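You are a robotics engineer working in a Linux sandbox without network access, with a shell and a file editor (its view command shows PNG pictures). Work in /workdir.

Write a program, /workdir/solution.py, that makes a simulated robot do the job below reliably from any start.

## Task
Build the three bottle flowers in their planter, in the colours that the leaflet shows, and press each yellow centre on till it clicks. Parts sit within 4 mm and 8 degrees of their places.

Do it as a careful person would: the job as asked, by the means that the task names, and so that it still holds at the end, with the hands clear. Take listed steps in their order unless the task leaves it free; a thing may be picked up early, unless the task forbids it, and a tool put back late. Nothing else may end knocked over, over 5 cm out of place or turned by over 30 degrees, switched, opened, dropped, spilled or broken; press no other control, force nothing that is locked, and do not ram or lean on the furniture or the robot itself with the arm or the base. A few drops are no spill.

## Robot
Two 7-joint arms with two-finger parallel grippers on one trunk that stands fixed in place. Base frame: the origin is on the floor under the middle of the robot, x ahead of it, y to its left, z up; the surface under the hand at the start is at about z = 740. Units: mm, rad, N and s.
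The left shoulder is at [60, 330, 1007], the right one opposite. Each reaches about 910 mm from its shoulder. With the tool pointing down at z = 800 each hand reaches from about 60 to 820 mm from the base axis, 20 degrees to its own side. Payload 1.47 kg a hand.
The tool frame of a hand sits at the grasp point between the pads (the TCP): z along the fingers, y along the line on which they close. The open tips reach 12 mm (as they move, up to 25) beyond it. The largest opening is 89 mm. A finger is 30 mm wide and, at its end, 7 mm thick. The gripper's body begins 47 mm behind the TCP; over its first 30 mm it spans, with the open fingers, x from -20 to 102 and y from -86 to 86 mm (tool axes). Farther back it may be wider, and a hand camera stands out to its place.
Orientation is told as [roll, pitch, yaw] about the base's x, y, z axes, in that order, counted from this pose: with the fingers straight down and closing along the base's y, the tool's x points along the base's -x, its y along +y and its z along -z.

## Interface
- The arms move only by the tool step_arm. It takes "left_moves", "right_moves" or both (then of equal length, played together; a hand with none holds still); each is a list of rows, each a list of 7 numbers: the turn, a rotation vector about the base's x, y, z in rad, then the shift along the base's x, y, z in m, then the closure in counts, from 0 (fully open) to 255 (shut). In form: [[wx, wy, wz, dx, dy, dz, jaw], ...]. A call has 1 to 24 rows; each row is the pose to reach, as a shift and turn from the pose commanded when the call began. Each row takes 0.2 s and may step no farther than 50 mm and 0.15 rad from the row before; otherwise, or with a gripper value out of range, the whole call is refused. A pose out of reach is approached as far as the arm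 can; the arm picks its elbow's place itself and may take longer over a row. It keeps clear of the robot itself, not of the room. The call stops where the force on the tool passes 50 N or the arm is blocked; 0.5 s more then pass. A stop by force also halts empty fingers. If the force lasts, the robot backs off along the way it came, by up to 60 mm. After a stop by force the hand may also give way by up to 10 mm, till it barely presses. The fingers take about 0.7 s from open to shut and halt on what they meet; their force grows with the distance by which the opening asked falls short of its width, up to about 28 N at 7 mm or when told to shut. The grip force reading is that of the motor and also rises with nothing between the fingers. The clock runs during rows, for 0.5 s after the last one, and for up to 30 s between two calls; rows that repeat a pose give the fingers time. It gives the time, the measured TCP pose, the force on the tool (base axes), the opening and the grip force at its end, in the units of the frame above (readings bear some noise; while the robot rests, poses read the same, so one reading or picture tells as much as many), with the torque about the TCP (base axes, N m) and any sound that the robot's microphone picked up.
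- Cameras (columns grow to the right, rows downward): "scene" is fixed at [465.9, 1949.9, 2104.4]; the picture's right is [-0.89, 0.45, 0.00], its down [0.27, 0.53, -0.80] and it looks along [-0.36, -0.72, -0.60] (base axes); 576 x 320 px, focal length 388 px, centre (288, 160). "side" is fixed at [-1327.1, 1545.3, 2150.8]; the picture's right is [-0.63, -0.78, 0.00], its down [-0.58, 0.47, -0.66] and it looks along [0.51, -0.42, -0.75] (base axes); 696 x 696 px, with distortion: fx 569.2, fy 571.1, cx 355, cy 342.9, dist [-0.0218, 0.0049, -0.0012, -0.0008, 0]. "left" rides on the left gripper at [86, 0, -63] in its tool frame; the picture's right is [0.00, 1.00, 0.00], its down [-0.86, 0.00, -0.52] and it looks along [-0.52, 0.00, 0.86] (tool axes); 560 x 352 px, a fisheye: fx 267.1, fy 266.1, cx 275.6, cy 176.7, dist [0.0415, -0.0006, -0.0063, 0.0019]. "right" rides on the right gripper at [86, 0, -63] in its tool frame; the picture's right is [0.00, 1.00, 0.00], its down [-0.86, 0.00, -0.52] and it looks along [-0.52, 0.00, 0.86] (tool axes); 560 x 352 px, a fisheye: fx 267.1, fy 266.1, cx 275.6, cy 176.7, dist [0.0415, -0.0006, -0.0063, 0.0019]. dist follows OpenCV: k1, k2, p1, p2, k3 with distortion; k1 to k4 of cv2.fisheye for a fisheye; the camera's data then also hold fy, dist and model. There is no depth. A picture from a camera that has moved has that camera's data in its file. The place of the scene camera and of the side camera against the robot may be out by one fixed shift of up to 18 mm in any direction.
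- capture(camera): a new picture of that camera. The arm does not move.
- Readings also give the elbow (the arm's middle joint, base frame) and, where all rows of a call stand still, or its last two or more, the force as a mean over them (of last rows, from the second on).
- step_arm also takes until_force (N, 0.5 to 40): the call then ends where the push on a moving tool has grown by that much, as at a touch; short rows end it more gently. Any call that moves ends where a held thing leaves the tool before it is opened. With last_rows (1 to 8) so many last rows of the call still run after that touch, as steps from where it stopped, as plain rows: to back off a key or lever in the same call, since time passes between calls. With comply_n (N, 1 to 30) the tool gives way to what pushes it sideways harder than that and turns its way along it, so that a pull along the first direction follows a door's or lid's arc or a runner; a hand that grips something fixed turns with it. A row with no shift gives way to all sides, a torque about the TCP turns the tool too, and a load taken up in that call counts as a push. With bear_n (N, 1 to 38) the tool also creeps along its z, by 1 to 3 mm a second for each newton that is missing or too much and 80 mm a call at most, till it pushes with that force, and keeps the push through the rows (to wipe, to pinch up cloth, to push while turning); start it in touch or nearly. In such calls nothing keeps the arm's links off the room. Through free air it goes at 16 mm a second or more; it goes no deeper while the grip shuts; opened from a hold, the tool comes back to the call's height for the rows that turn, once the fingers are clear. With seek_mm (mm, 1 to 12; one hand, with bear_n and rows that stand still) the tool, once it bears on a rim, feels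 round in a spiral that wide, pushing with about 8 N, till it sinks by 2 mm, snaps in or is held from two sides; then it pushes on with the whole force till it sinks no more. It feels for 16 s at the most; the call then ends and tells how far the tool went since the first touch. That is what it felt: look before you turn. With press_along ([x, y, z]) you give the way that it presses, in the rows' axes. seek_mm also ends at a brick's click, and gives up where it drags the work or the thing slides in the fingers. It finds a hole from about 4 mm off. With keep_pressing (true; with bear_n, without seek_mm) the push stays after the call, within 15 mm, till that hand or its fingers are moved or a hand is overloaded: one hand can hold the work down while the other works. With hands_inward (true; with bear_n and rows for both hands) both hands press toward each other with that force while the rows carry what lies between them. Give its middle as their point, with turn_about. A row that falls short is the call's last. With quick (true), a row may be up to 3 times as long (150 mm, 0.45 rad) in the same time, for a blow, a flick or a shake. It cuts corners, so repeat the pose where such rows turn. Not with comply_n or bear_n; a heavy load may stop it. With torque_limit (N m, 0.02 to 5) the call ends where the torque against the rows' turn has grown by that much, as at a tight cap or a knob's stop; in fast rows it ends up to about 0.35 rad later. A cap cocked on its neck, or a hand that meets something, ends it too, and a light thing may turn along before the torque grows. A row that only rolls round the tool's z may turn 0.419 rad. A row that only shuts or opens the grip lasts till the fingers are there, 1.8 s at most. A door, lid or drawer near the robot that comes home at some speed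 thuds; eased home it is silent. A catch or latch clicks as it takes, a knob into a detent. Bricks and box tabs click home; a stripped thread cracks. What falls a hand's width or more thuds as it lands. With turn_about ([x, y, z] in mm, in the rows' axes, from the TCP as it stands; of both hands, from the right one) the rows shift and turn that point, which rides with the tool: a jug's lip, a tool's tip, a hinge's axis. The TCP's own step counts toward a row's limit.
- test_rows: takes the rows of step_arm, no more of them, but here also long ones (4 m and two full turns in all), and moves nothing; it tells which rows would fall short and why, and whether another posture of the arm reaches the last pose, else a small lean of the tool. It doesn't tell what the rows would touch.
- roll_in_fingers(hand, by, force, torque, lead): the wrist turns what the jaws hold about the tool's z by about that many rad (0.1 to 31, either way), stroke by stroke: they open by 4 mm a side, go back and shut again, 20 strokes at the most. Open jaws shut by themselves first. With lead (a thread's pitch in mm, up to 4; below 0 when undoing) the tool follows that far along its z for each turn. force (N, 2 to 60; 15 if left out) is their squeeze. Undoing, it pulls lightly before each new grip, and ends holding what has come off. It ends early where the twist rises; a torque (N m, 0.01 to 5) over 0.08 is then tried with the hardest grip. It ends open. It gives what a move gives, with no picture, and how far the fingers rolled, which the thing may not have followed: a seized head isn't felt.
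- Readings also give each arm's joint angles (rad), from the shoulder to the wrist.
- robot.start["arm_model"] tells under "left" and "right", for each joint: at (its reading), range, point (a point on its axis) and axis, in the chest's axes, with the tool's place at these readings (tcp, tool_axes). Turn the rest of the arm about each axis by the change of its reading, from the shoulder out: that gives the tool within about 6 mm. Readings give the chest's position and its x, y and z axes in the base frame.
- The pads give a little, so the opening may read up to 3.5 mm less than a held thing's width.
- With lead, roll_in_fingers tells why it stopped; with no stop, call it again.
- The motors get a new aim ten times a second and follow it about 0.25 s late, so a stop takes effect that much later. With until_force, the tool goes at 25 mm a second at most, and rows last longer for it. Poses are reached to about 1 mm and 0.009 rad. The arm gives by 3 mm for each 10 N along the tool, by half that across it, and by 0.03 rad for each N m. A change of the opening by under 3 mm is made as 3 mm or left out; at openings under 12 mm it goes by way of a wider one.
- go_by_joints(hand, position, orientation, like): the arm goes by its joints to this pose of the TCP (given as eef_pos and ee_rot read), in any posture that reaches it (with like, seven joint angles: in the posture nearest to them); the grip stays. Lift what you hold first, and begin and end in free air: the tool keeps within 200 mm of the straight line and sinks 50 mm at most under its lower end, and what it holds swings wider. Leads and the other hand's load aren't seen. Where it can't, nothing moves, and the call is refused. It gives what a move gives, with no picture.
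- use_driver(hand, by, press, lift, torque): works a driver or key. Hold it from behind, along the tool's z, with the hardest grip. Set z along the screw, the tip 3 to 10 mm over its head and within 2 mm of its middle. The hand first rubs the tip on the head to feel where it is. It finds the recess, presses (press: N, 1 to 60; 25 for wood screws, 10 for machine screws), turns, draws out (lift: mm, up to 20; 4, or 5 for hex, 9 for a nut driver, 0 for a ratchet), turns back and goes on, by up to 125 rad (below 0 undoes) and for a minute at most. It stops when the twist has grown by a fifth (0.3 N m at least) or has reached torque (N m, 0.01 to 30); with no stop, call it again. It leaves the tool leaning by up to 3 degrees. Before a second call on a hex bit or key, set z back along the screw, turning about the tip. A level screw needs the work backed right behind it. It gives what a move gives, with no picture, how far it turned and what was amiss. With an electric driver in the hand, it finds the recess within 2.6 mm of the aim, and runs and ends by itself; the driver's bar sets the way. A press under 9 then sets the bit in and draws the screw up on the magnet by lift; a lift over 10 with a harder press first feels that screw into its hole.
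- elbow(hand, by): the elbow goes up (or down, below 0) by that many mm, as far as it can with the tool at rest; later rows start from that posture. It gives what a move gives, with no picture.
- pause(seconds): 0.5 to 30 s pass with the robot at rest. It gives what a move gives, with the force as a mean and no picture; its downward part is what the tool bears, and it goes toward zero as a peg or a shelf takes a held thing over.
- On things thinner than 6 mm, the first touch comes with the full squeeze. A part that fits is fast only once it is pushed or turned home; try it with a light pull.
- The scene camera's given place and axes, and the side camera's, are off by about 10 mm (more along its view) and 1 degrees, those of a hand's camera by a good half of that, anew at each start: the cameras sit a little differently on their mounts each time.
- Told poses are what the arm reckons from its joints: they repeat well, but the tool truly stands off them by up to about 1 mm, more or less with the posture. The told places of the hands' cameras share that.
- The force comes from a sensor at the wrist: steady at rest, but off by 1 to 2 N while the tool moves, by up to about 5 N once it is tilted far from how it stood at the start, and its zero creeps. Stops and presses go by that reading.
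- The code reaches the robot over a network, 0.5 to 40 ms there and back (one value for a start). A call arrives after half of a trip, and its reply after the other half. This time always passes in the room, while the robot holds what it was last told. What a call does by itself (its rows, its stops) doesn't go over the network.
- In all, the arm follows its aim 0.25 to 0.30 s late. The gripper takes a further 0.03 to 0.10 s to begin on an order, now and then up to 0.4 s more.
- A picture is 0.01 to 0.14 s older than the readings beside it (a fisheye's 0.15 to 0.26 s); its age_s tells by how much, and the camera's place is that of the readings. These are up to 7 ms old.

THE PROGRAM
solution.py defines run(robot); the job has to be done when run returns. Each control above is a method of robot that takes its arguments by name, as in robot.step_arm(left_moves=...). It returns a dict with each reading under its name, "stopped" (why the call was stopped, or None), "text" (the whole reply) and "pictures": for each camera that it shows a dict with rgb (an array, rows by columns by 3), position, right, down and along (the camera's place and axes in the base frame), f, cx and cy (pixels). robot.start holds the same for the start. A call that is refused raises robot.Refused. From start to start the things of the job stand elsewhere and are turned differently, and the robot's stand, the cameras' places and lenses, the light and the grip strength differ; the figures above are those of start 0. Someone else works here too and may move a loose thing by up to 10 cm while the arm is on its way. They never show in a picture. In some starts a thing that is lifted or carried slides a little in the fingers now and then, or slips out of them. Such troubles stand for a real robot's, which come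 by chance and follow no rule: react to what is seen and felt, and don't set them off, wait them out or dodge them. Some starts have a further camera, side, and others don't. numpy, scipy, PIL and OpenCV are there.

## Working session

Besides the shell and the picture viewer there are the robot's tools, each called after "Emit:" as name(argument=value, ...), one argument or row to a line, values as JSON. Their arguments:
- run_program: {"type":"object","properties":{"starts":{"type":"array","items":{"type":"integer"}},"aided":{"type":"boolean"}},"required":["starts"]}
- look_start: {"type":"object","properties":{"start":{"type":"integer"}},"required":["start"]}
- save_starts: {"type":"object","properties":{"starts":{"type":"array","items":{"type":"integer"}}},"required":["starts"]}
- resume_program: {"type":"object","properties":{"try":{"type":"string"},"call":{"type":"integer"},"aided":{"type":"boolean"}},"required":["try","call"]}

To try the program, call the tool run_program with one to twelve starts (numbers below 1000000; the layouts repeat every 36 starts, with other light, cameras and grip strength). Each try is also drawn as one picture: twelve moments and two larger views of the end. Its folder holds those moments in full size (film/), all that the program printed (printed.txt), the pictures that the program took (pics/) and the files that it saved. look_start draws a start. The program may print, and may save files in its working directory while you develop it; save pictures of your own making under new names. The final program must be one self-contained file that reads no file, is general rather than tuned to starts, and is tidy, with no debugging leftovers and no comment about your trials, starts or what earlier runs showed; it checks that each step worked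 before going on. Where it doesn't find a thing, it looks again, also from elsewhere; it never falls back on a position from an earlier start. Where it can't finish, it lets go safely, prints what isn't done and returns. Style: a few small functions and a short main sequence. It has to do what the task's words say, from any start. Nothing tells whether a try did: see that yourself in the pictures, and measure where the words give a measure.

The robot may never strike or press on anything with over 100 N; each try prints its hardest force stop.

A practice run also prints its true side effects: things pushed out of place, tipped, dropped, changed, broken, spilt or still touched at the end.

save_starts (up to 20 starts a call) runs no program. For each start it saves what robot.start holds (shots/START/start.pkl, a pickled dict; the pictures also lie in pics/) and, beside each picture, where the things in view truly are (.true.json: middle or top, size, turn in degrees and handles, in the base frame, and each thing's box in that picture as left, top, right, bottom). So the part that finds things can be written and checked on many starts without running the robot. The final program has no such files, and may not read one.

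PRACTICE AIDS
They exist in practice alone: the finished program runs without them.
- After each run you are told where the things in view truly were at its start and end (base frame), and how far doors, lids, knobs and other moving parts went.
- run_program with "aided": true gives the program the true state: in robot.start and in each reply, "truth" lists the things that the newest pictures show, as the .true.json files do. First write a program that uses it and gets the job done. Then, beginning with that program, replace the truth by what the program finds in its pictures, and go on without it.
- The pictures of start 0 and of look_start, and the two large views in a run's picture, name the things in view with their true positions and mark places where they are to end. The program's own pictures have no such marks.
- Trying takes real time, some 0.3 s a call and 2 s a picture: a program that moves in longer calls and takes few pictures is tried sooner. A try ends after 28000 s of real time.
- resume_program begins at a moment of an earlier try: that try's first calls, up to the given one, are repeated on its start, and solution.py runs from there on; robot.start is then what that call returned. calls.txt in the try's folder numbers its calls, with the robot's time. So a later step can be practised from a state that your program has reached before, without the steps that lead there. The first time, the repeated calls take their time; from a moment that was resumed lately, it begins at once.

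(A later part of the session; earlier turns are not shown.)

View /workdir/v/a.png

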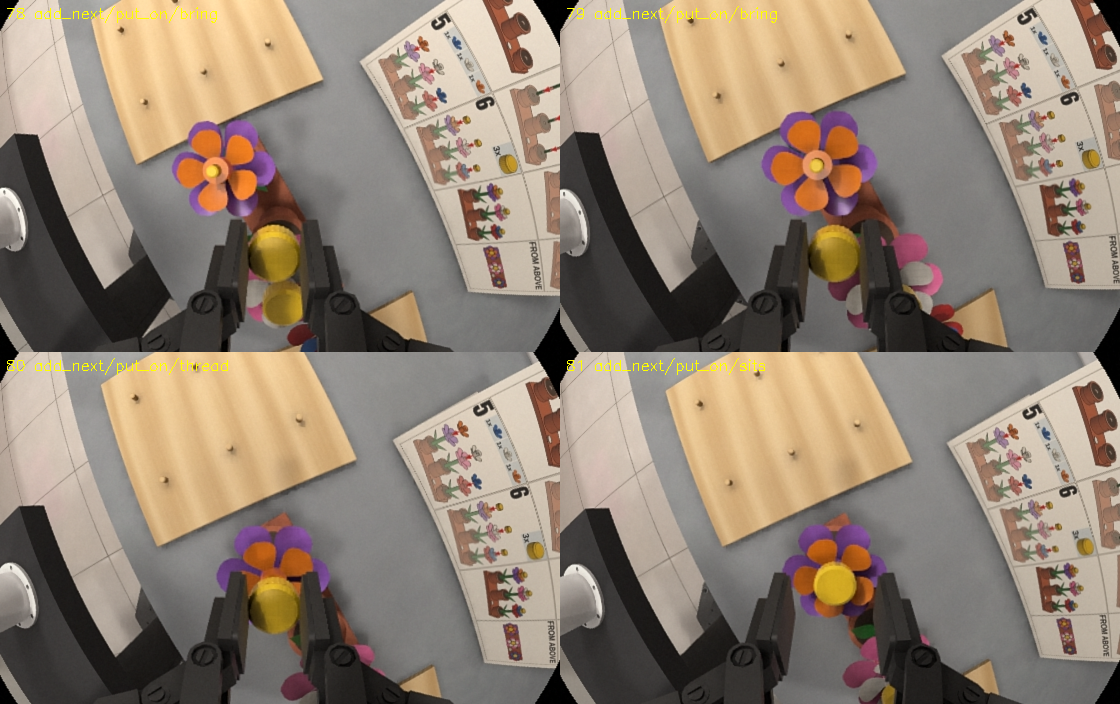

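```bash
cd /workdir && cat mk.sh && ls -la src exp keep && wc -l src/*
```

```text
#!/bin/bash
# mk.sh [extra files]: builds solution.py
cd /workdir; python3 - "$@" <<'P'
import glob,sys
t=[open(f).read().strip('\n') for f in sorted(glob.glob('src/[0-8]*.py'))+sys.argv[1:]]
open('solution.py','w').write('\n\n\n'.join(t)+'\n')
P
python3 -m py_compile solution.py && wc -l solution.py
exp:
total 76
drwxr-xr-x  2 agent agent  4096 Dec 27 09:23 .
drwxr-xr-x 11 agent agent  4096 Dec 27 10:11 ..
-rw-r--r--  1 agent agent  1579 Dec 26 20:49 common.py
-rw-r--r--  1 agent agent  3546 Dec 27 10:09 debug.py
-rw-r--r--  1 agent agent   489 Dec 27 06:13 dragtest.py
-rw-r--r--  1 agent agent  2015 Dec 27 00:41 drop.py
-rw-r--r--  1 agent agent  1605 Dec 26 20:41 e1.py
-rw-r--r--  1 agent agent  5226 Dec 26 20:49 e2.py
-rw-r--r--  1 agent agent  1813 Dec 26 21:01 e3.py
-rw-r--r--  1 agent agent   709 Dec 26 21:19 e4.py
-rw-r--r--  1 agent agent  1138 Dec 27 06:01 e5.py
-rw-r--r--  1 agent agent  1089 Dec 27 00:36 e9.py
-rw-r--r--  1 agent agent 15070 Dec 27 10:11 resume.py
-rw-r--r--  1 agent agent   829 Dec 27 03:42 slip.py
-rw-r--r--  1 agent agent   241 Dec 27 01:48 weak.py

keep:
total 92
drwxr-xr-x  8 agent agent  4096 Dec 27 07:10 .
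drwxr-xr-x 11 agent agent  4096 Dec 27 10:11 ..
drwxr-xr-x  2 agent agent  4096 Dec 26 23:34 src_v2
drwxr-xr-x  2 agent agent  4096 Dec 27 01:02 src_v3
drwxr-xr-x  2 agent agent  4096 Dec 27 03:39 src_v4
drwxr-xr-x  2 agent agent  4096 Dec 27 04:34 src_v5
drwxr-xr-x  2 agent agent  4096 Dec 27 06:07 src_v6
drwxr-xr-x  2 agent agent  4096 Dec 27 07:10 src_v7
-rw-r--r--  1 agent agent 61048 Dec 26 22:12 v1.py

src:
total 120
drwxr-xr-x  2 agent agent  4096 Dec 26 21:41 .
drwxr-xr-x 11 agent agent  4096 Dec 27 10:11 ..
-rw-r--r--  1 agent agent  1879 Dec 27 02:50 10_geom.py
-rw-r--r--  1 agent agent  6133 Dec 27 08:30 20_shapes.py
-rw-r--r--  1 agent agent  9688 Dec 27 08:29 30_vision.py
-rw-r--r--  1 agent agent  1652 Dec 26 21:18 35_arm.py
-rw-r--r--  1 agent agent 11121 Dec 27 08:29 40_hand.py
-rw-r--r--  1 agent agent 10909 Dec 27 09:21 50_find.py
-rw-r--r--  1 agent agent  8644 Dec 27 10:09 60_plan.py
-rw-r--r--  1 agent agent 12477 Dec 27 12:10 65_table.py
-rw-r--r--  1 agent agent 27115 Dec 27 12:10 70_work.py
-rw-r--r--  1 agent agent   714 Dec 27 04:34 90_main.py
   74 src/10_geom.py
  119 src/20_shapes.py
  202 src/30_vision.py
   30 src/35_arm.py
  222 src/40_hand.py
  202 src/50_find.py
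  171 src/60_plan.py
  210 src/65_table.py
  530 src/70_work.py
   19 src/90_main.py
 1779 total
```

```bash
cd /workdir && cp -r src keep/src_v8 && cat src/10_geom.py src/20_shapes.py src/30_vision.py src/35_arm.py
```

```text
"""Builds three flowers in their planter: stems, leaf sleeves, large rings, small rings and centres, in that order.

The hand cameras find everything by fitting known shapes to coloured edges. Each part is gripped, measured in the
fingers, threaded by feel and checked by sight or by its click. A part that was moved or dropped is searched for.
"""
from contextlib import suppress
from copy import copy
from dataclasses import dataclass
from functools import lru_cache
from itertools import permutations

import cv2
import numpy as np
from scipy.ndimage import gaussian_filter
from scipy.optimize import least_squares
from scipy.spatial.transform import Rotation

# ---------------------------------------------------------------- frames (mm, rad)

TABLE = 740.0
FULL_OPENING = 88.9
UP = np.array([0.0, 0.0, 1.0])
TOOL_DOWN = np.diag([-1.0, 1.0, -1.0])


def turn(vector):
    return Rotation.from_rotvec(np.array(vector, float)).as_matrix()


def turn_vector(matrix):
    return Rotation.from_matrix(matrix).as_rotvec()


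def frame(position=(0, 0, 0), rotation=np.eye(3)):
    pose = np.eye(4)
    pose[:3, :3], pose[:3, 3] = rotation, position
    return pose


def upright(position, yaw=0.0):
    return frame(position, turn(UP * yaw))


def moved(pose, shift):
    return frame(shift) @ pose


def apply(pose, points):
    return np.asarray(points, float) @ pose[:3, :3].T + pose[:3, 3]


def inverse(pose):
    return np.linalg.inv(pose)


def unit(vector):
    return vector / (np.linalg.norm(vector, axis=-1, keepdims=True) + 1e-12)


def yaw_of(pose):
    return np.arctan2(pose[1, 0] - pose[0, 1], pose[0, 0] + pose[1, 1])


def tilt_of(pose):
    return np.arccos(np.clip(pose[2, 2], -1, 1))


def wrap(angle, period=2 * np.pi):
    return (angle + period / 2) % period - period / 2


def ramp(value, low, high):
    return np.clip((value - low) / (high - low), 0, 1)

# ---------------------------------------------------------------- the kit, as convex pieces by colour
# Each part's frame has its origin in the middle of its foot and z along its axis.

def disc(radius, height, x=0.0, corners=24):
    angles = np.arange(corners) * 2 * np.pi / corners
    return np.stack([x + radius * np.cos(angles), radius * np.sin(angles), np.full(corners, float(height))], 1)


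def rod(radius, low, high, x=0.0, corners=24):
    return np.vstack([disc(radius, low, x, corners), disc(radius, high, x, corners)])


def box(xs, ys, zs):
    return np.array([[x, y, z] for x in xs for y in ys for z in zs], float)


def pieces_of(shape, pose):
    return [apply(pose, piece) for pieces in shape.values() for piece in pieces]


def ring_pieces(petals, height, middle, length, width, rise):
    angles = np.linspace(-1.95, 1.95, 13)
    x = np.append(middle + length * np.cos(angles), [8, 8])
    y = np.append(width * np.sin(angles), [3.9, -3.9])
    petal = np.stack([x, y, np.polyval(rise[1:], x - 8) + rise[0] * y * y], 1)
    return [rod(9, 0, height)] + [petal @ turn(UP * k * 2 * np.pi / petals).T for k in range(petals)]


def leaf(root, tip, low, high):
    return np.array([[root + (tip - root) * t, side * width, low + (high - low) * t - 14 * t * (1 - t)]
                     for t, width in zip(np.linspace(0, 1, 6), (2.7, 7.3, 9.1, 8.2, 5.0, 0.2)) for side in (-1, 1)])


def finger_slab(half_width, tip, ys):
    angles = np.linspace(0, np.pi / 2, 4)
    edge = [(side * (half_width - 3 + 3 * np.cos(a)), tip - 3 + 3 * np.sin(a)) for side in (-1, 1) for a in angles]
    return np.array([[x, y, z] for x, z in edge + [(-half_width, -8), (half_width, -8)] for y in ys])


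POTS = [(94.0, 46.0), (0.0, 80.0), (-94.0, 60.0)]  # place along the planter and height, from the white dot's end
PLANTER = {"soil": [disc(25.3, height, x, 32) for x, height in POTS],
           "clay": [box((-124.5, 124.5), (-34.7, 34.7), (0, 15))]
           + [piece for x, top in POTS for piece in (rod(31, top - 10, top, x, 32), rod(27, 15, top - 10, x))]}
STEM_BODY = 138.3
STEM = {"green": [rod(3.78, 0, STEM_BODY, corners=16)], "yellow": [rod(3.78, STEM_BODY, 154, corners=16)]}
STEM_TIP = {"yellow": STEM["yellow"]}
POT_TOP = {"soil": [disc(25.3, 0, corners=32)], "dark": [disc(4.2, 0)]}
SLEEVE = {"green": [rod(6.5, 0, 76, corners=16), leaf(6, 39.5, 8.8, 38.7), leaf(-6, -37.6, 22, 47.6)]}
CENTRE = {"yellow": [np.vstack([rod(13.25, 0, 12.5), disc(12.1, 14)])]}
LARGE_RING = ring_pieces(6, 19, 28.7, 12.3, 13.9, (0.0117, 0.0007, 0.38, -0.3))
SMALL_RING = ring_pieces(5, 18, 21.4, 8.5, 11.0, (0.0192, 0.0159, 0.18, 1.4))
OPEN_FINGERS = {"dark": [finger_slab(half_width, tip, side * np.array(ys)) for side in (-1, 1)
                         for half_width, tip, ys in ((14.7, 10.6, (44.45, 46.45)), (15, 12, (46.45, 51.8)))]}

SHEET = frame((0, 0, 4), turn([0, 0.524, 0]))  # the leaflet's frame lies in the middle of its foot, x toward its back
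LEAFLET = {"white": [apply(SHEET, box((0,), (-211, 211), (0, 301)))]}
EASEL = [box((x, x + 10), (-214, 214), (0, min(x + 16, 306 - x, 156) * 1.73)) for x in range(-3, 305, 10)]
RACK_BAR, SLEEVE_PEG = box((-101, 101), (-13, 13), (0, 26)), rod(4, 0, 26)
PLANTER_TO_WALL, RACK_TO_WALL = 735, 340  # the table's right end stands against a wall, at least so far off
RING_PEGS = [rod(4, 0, 22) + (x, y, 0) for x in (-93, 0, 93) for y in (-55, 73)]
PRINTED_RINGS = {"large ring": [(120, 58), (151.5, 72), (183, 71)],  # across and up the sheet, pot by pot
                 "small ring": [(120, 77), (151.5, 92), (183, 91)]}


@dataclass(eq=False)
class Kind:
    """A kind of part. Heights on a flower count from the top of its pot."""
    name: str
    colours: tuple
    pieces: object
    width: float    # between the fingers
    play: float     # how far they open round it
    grip: float     # how far above its foot the fingers end
    draw: float     # how far it is lifted to come clear of what it stands in
    mouth: float    # height of its foot as it begins to slide on
    seat: float     # height of its foot at the end
    period: float   # the turn after which it looks the same; 0 if it is round
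    yaw: float      # its turn against the planter in the leaflet

    def shape(self, colour):
        return self.pieces if isinstance(self.pieces, dict) else {colour: self.pieces}


KINDS = [Kind("stem", ("green",) * 3, STEM, 7.5, 21.5, 106, 40, 0, -30, 0, 0),
         Kind("sleeve", ("green",) * 3, SLEEVE, 13, 27, 60, 35, 124, 0, 2 * np.pi, 0.44),
         Kind("large ring", ("red", "pink", "purple"), LARGE_RING, 18, 27, 8.5, 30, 124, 76, np.pi / 3, 0),
         Kind("small ring", ("blue", "white", "orange"), SMALL_RING, 18, 27, 9, 30, 124, 95, np.pi / 2.5, 0.52),
         Kind("centre", ("yellow",) * 3, CENTRE, 26.5, 40.5, 2.5, 30, 124, 114, 0, 0)]
STEM_KIND, SLEEVE_KIND, CENTRE_KIND = KINDS[0], KINDS[1], KINDS[4]


class Part:
    def __init__(self, kind, colour):
        self.kind, self.colour, self.shape = kind, colour, kind.shape(colour)
        self.name = f"{colour} {kind.name}"
        self.corners = np.concatenate(pieces_of(self.shape, frame()))
        self.height = self.corners[:, 2].max()
        self.radius = np.hypot(*self.corners[:, :2].T).max()
        self.tall = self.height > 50
        self.skin = np.vstack([self.corners[::3], (self.corners[::3] + self.corners[::3].mean(0)) / 2])
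        self.pose = self.last_seen = self.pot = None
        self.sits = self.studied = False

    def middle(self, pose=None):
        return apply(self.pose if pose is None else pose, UP * self.height / 2)

    def lose(self, pose):
        self.pose, self.last_seen = None, self.middle(pose)

    def fallen(self):
        return self.pose is not None and tilt_of(self.pose) > 0.9

    def width(self):
        """What the fingers close on: a fallen ring is taken by the tips of its petals."""
        return 1.95 * self.radius if self.fallen() and not self.tall else self.kind.width

    def play(self):
        """How far the fingers open round it."""
        return min(self.width() + 14, FULL_OPENING) if self.fallen() else self.kind.play
# ---------------------------------------------------------------- pictures

# Hue, half width of the hue band and least saturation, with the table top taken as grey.
HUES = {"blue": (217, 22, 0.25), "purple": (272, 22, 0.2), "pink": (338, 13, 0.2),
        "red": (2, 7, 0.42), "orange": (23, 7, 0.55), "yellow": (50, 11, 0.45),
        "green": (112, 45, 0.22), "clay": (14, 6.5, 0.4), "wood": (34, 8, 0.25)}


class View:
    """One fisheye picture with the pose of its camera."""

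    def __init__(self, picture, pose, balance=np.ones(3), hidden=None):
        self.picture, self.pose, self.hidden = picture, pose, hidden
        self.rgb = picture["rgb"].astype(np.float32) * np.float32(balance)
        self.focal = np.array([picture["f"], picture["fy"]])
        self.middle = np.array([picture["cx"], picture["cy"]])
        self.hsv = cv2.cvtColor(cv2.GaussianBlur(self.rgb, (0, 0), 0.8), cv2.COLOR_RGB2HSV)
        self.maps = {}

    def stretch(self, angle):
        return np.polyval([*self.picture["dist"][::-1], 1.0], angle * angle)

    def local(self, points):
        return (np.asarray(points, float) - self.pose[:3, 3]) @ self.pose[:3, :3]

    def project(self, points):
        local = self.local(points)
        radius = np.hypot(local[..., 0], local[..., 1])[..., None] + 1e-9
        angle = np.minimum(np.arctan2(radius, local[..., 2:]), 1.5)
        return self.middle + self.focal * local[..., :2] / radius * angle * self.stretch(angle)

    def rays(self, pixels):
        flat = (np.asarray(pixels, float) - self.middle) / self.focal
        angle = radius = np.linalg.norm(flat, axis=-1, keepdims=True) + 1e-9
        for _ in range(5):
            angle = radius / self.stretch(angle)
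        return np.concatenate([flat / radius * np.sin(angle), np.cos(angle)], -1) @ self.pose[:3, :3].T

    def at_height(self, pixels, height):
        rays = self.rays(pixels)
        return self.pose[:3, 3] + rays * (height - self.pose[2, 3]) / np.minimum(rays[..., 2:], -1e-3)

    def sees(self, pixels):
        """Which of these pixels lie within the picture and beside the fingers."""
        rows, columns = self.rgb.shape[:2]
        x, y = np.moveaxis(np.round(pixels).astype(int), -1, 0)
        inside = (x > 3) & (x < columns - 4) & (y > 3) & (y < rows - 4)
        inside &= np.linalg.norm((pixels - self.middle) / self.focal, axis=-1) < 1.08
        if self.hidden is not None:
            inside &= ~self.hidden[y.clip(0, rows - 1), x.clip(0, columns - 1)]
        return inside

    def in_frame(self, pose):
        """The same picture for work in another frame."""
        view = copy(self)
        view.pose = inverse(pose) @ self.pose
        return view

    def hiding(self, mask):
        """The same picture with these pixels left out."""
        view = copy(self)
        view.hidden = self.hidden | (cv2.dilate(mask, np.ones((3, 3), np.uint8)) > 0)
        return view

    def without(self, pieces):
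        return self.hiding(silhouette(self, filter(len, map(self.ahead, pieces))))

    def ahead(self, piece):
        """What lies well in front of the camera of a convex piece."""
        depth = self.local(piece)[:, 2:] - 16
        near, far = depth[:, 0] <= 0, depth[:, 0] > 0
        cuts = piece[far, None] + (piece[near] - piece[far, None]) * depth[far, None] / (depth[far, None] - depth[near])
        return np.vstack([piece[far], *cuts])

    def likeness(self, colour):
        """For each pixel, from 0 to 1, how much it has this colour."""
        if colour not in self.maps:
            self.maps = dict([*self.maps.items()][-1:])
            self.maps[colour] = np.float32(colour_score(colour, *cv2.split(self.hsv)))
        return self.maps[colour]


def colour_score(colour, hue, saturation, value):
    if colour == "dark":
        return ramp(value, 95, 45)
    if colour == "soil":
        return ramp(abs(wrap(hue - 26, 360)), 13, 7) * ramp(saturation, 0.54, 0.42) \
            * ramp(saturation, 0.1, 0.2) * ramp(value, 175, 140)
    if colour == "white":
        warm = ramp(saturation * np.cos(np.radians(hue - 38)), 0.02, 0.06) * ramp(abs(wrap(hue - 40, 360)), 45, 25)
        return ramp(saturation, 0.3, 0.2) * np.maximum(warm * ramp(value, 70, 110), ramp(value, 185, 225))
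    middle, width, least = HUES[colour]
    return ramp(abs(wrap(hue - middle, 360)), 1.25 * width, 0.75 * width) \
        * ramp(saturation, least - 0.08, least + 0.08) * ramp(value, 15, 30)


def outline(view, piece, spacing=2.5):
    """Points along the silhouette of a convex piece, with their pixels and outward normals."""
    local = view.local(piece)
    if local[:, 2].min() < 15:
        return np.zeros((0, 3)), np.zeros((0, 2)), np.zeros((0, 2))
    hull = cv2.convexHull(np.float32(local[:, :2] / local[:, 2:]), returnPoints=False)[:, 0]
    corners = piece[np.append(hull, hull[0])]
    run = np.append(0, np.cumsum(np.linalg.norm(np.diff(view.project(corners), axis=0), axis=1) + 1e-6))
    marks = np.linspace(0, run[-1] - 0.2, max(8, int(run[-1] / spacing)), endpoint=False)
    points, ahead = (np.stack([np.interp(marks + gap, run, c) for c in corners.T], 1) for gap in (0, 0.2))
    pixels = view.project(points)
    return points, pixels, unit(view.project(ahead) - pixels)[:, ::-1] * (1, -1)


def silhouette(view, pieces):
    mask = np.zeros(view.rgb.shape[:2], np.uint8)
    for piece in pieces:
        pixels = outline(view, piece)[1]
        if len(pixels):
            cv2.fillPoly(mask, [np.int32(np.round(pixels * 8))], 1, shift=3)
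    return mask


def sample(image, pixels):
    pixels = np.float32(pixels)
    return cv2.remap(image, pixels[..., 0], pixels[..., 1], cv2.INTER_LINEAR, borderMode=cv2.BORDER_REPLICATE)


def visible_outline(view, pieces):
    points, pixels, normals = (np.concatenate(a) for a in zip(*(outline(view, p) for p in pieces)))
    keep = view.sees(pixels - 2 * normals) & view.sees(pixels + 2 * normals)
    if keep.any() and len(pieces) > 1:
        cover = np.float32(silhouette(view, pieces))
        keep &= sample(cover, pixels[:, None] + normals[:, None] * [[2.0], [3.5]]).max(1) < 0.4
    return points[keep], pixels[keep], normals[keep]


def on_edges(view, pieces):
    """The share of the pieces' silhouette that lies on an edge of any colour; glare does not mislead it."""
    _, pixels, normals = visible_outline(view, pieces)
    if not len(pixels):
        return 0.0
    smooth = cv2.GaussianBlur(view.rgb, (0, 0), 0.8)
    across = sample(smooth, pixels[:, None] + normals[:, None] * np.arange(-5, 6)[:, None])
    steps = np.linalg.norm(across[:, 2:] - across[:, :-2], axis=2)
    here = steps[:, 3:6].max(1)
    return np.mean(ramp(here, 8, 20) * ramp(here / (steps.max(1) + 1e-6), 0.6, 0.95))


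def match_edges(view, pieces, colour, reach):
    """Pairs the visible silhouette of the pieces with edges of that colour up to `reach` pixels off."""
    points, pixels, normals = visible_outline(view, pieces)
    if not len(points):
        return points, pixels, normals, np.zeros(0, bool)
    offsets = np.arange(-reach - 1.5, reach + 1.6, 0.5)
    profile = sample(view.likeness(colour), pixels[:, None] + normals[:, None] * offsets[:, None])
    drop = profile[:, :-6] - profile[:, 6:]
    best = np.argmax(drop * (1 - 0.4 * (offsets[3:-3] / reach) ** 2), axis=1)
    found = drop[np.arange(len(best)), best] > 0.3
    edges = pixels + normals * offsets[best + 3, None]
    for _ in range(2):
        across = sample(view.rgb, edges[:, None] + normals[:, None] * np.linspace(-2, 2, 9)[:, None])
        step = across[:, :1] - across[:, -1:]
        share = np.clip(((across - across[:, -1:]) * step).sum(2) / ((step * step).sum(2) + 1), 0, 1)
        edges = edges + normals * np.clip((share.sum(1, keepdims=True) - 0.5) / 2 - 2, -0.8, 0.8)
    return points, edges, normals, found & view.sees(edges)


def fit(views, shape, pose, freedom, reaches=(8, 5, 3, 2)):
    """Moves a shape ({colour: convex pieces}) onto its edges in the views.

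    `freedom` is the expected error of `pose`: three shifts and three turns along the base's axes.
    Returns the pose and the share of the visible silhouette that lies on an edge.
    """
    pivot = apply(pose, np.concatenate(sum(shape.values(), [])).mean(0))
    freedom, change, share = np.array(freedom, float), np.zeros(6), 0.0

    def placed(change):
        shift, spin = np.split(change * freedom, 2)
        return frame(pivot + shift, turn(spin)) @ frame(-pivot) @ pose

    def gaps(change):
        now = placed(change)
        return np.concatenate([((view.project(apply(now, points)) - edges) * normals).sum(1)
                               for view, points, edges, normals in pairs])

    for reach in reaches:
        now, pairs, visible = placed(change), [], 0
        for view in views:
            for colour, pieces in shape.items():
                points, edges, normals, found = match_edges(view, [apply(now, p) for p in pieces], colour, reach)
                pairs.append((view, apply(inverse(now), points[found]), edges[found], normals[found]))
                visible += len(found)
        if sum(len(pair[1]) for pair in pairs) < 8:
            return now, 0.0
        for _ in range(3):
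            gap = gaps(change)
            slope = np.stack([(gaps(change + step) - gap) * 1e3 for step in np.eye(6) * 1e-3], 1)
            weight = 0.5 / (1 + (gap / (0.25 * reach)) ** 2)
            change -= np.linalg.solve(slope.T * weight @ slope + np.eye(6), slope.T @ (weight * gap) + change)
        share = np.sum(np.exp(-0.7 * gaps(change) ** 2)) / visible
    return placed(change), share


def agreement(views, shape, pose):
    return fit(views, shape, pose, np.zeros(6), (2,))[1]
# ---------------------------------------------------------------- the arm, with its elbow up

UPPER_ARM, FOREARM, FARTHEST = 297.7, 351.2, 640.0


def dot(first, second):
    return (first * second).sum(-1, keepdims=True)


def posture(shoulder, poses):
    """The seven joint angles for tool poses (any leading shape), with the places of the wrist and the elbow."""
    tool_x, tool_z = poses[..., :3, 0], poses[..., :3, 2]
    flange = poses[..., :3, 3] - 247 * tool_z
    offset = unit((flange - shoulder) * (1, 1, 0))
    for _ in range(6):
        wrist = flange - 76 * offset
        ahead = unit(wrist - shoulder)
        above = unit(UP - ahead * ahead[..., 2:])
        span = np.linalg.norm(wrist - shoulder, axis=-1, keepdims=True)
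        rise, fall = (np.arccos(np.clip((a * a + span * span - b * b) / (2 * a * span), -1, 1))
                      for a, b in ((UPPER_ARM, FOREARM), (FOREARM, UPPER_ARM)))
        forearm = ahead * np.cos(fall + 0.222) - above * np.sin(fall + 0.222)
        offset = unit(offset + unit(forearm - tool_z * dot(forearm, tool_z)))
    sideways, sign = np.cross(above, ahead), np.sign(shoulder[1])
    angles = [-sign * np.arctan2(ahead[..., 1:2], ahead[..., :1]), np.arccos(ahead[..., 2:]) - rise - 0.177, 0 * span,
              rise + fall + 0.4, -sign * np.arctan2(dot(tool_z, sideways), dot(tool_z, np.cross(sideways, forearm))),
              np.arccos(dot(forearm, tool_z)),
              sign * np.arctan2(dot(np.cross(tool_x, offset), tool_z), dot(offset, tool_x))]
    elbow = shoulder + UPPER_ARM * (ahead * np.cos(rise) + above * np.sin(rise))
    return np.concatenate(angles, -1), wrist, elbow
```

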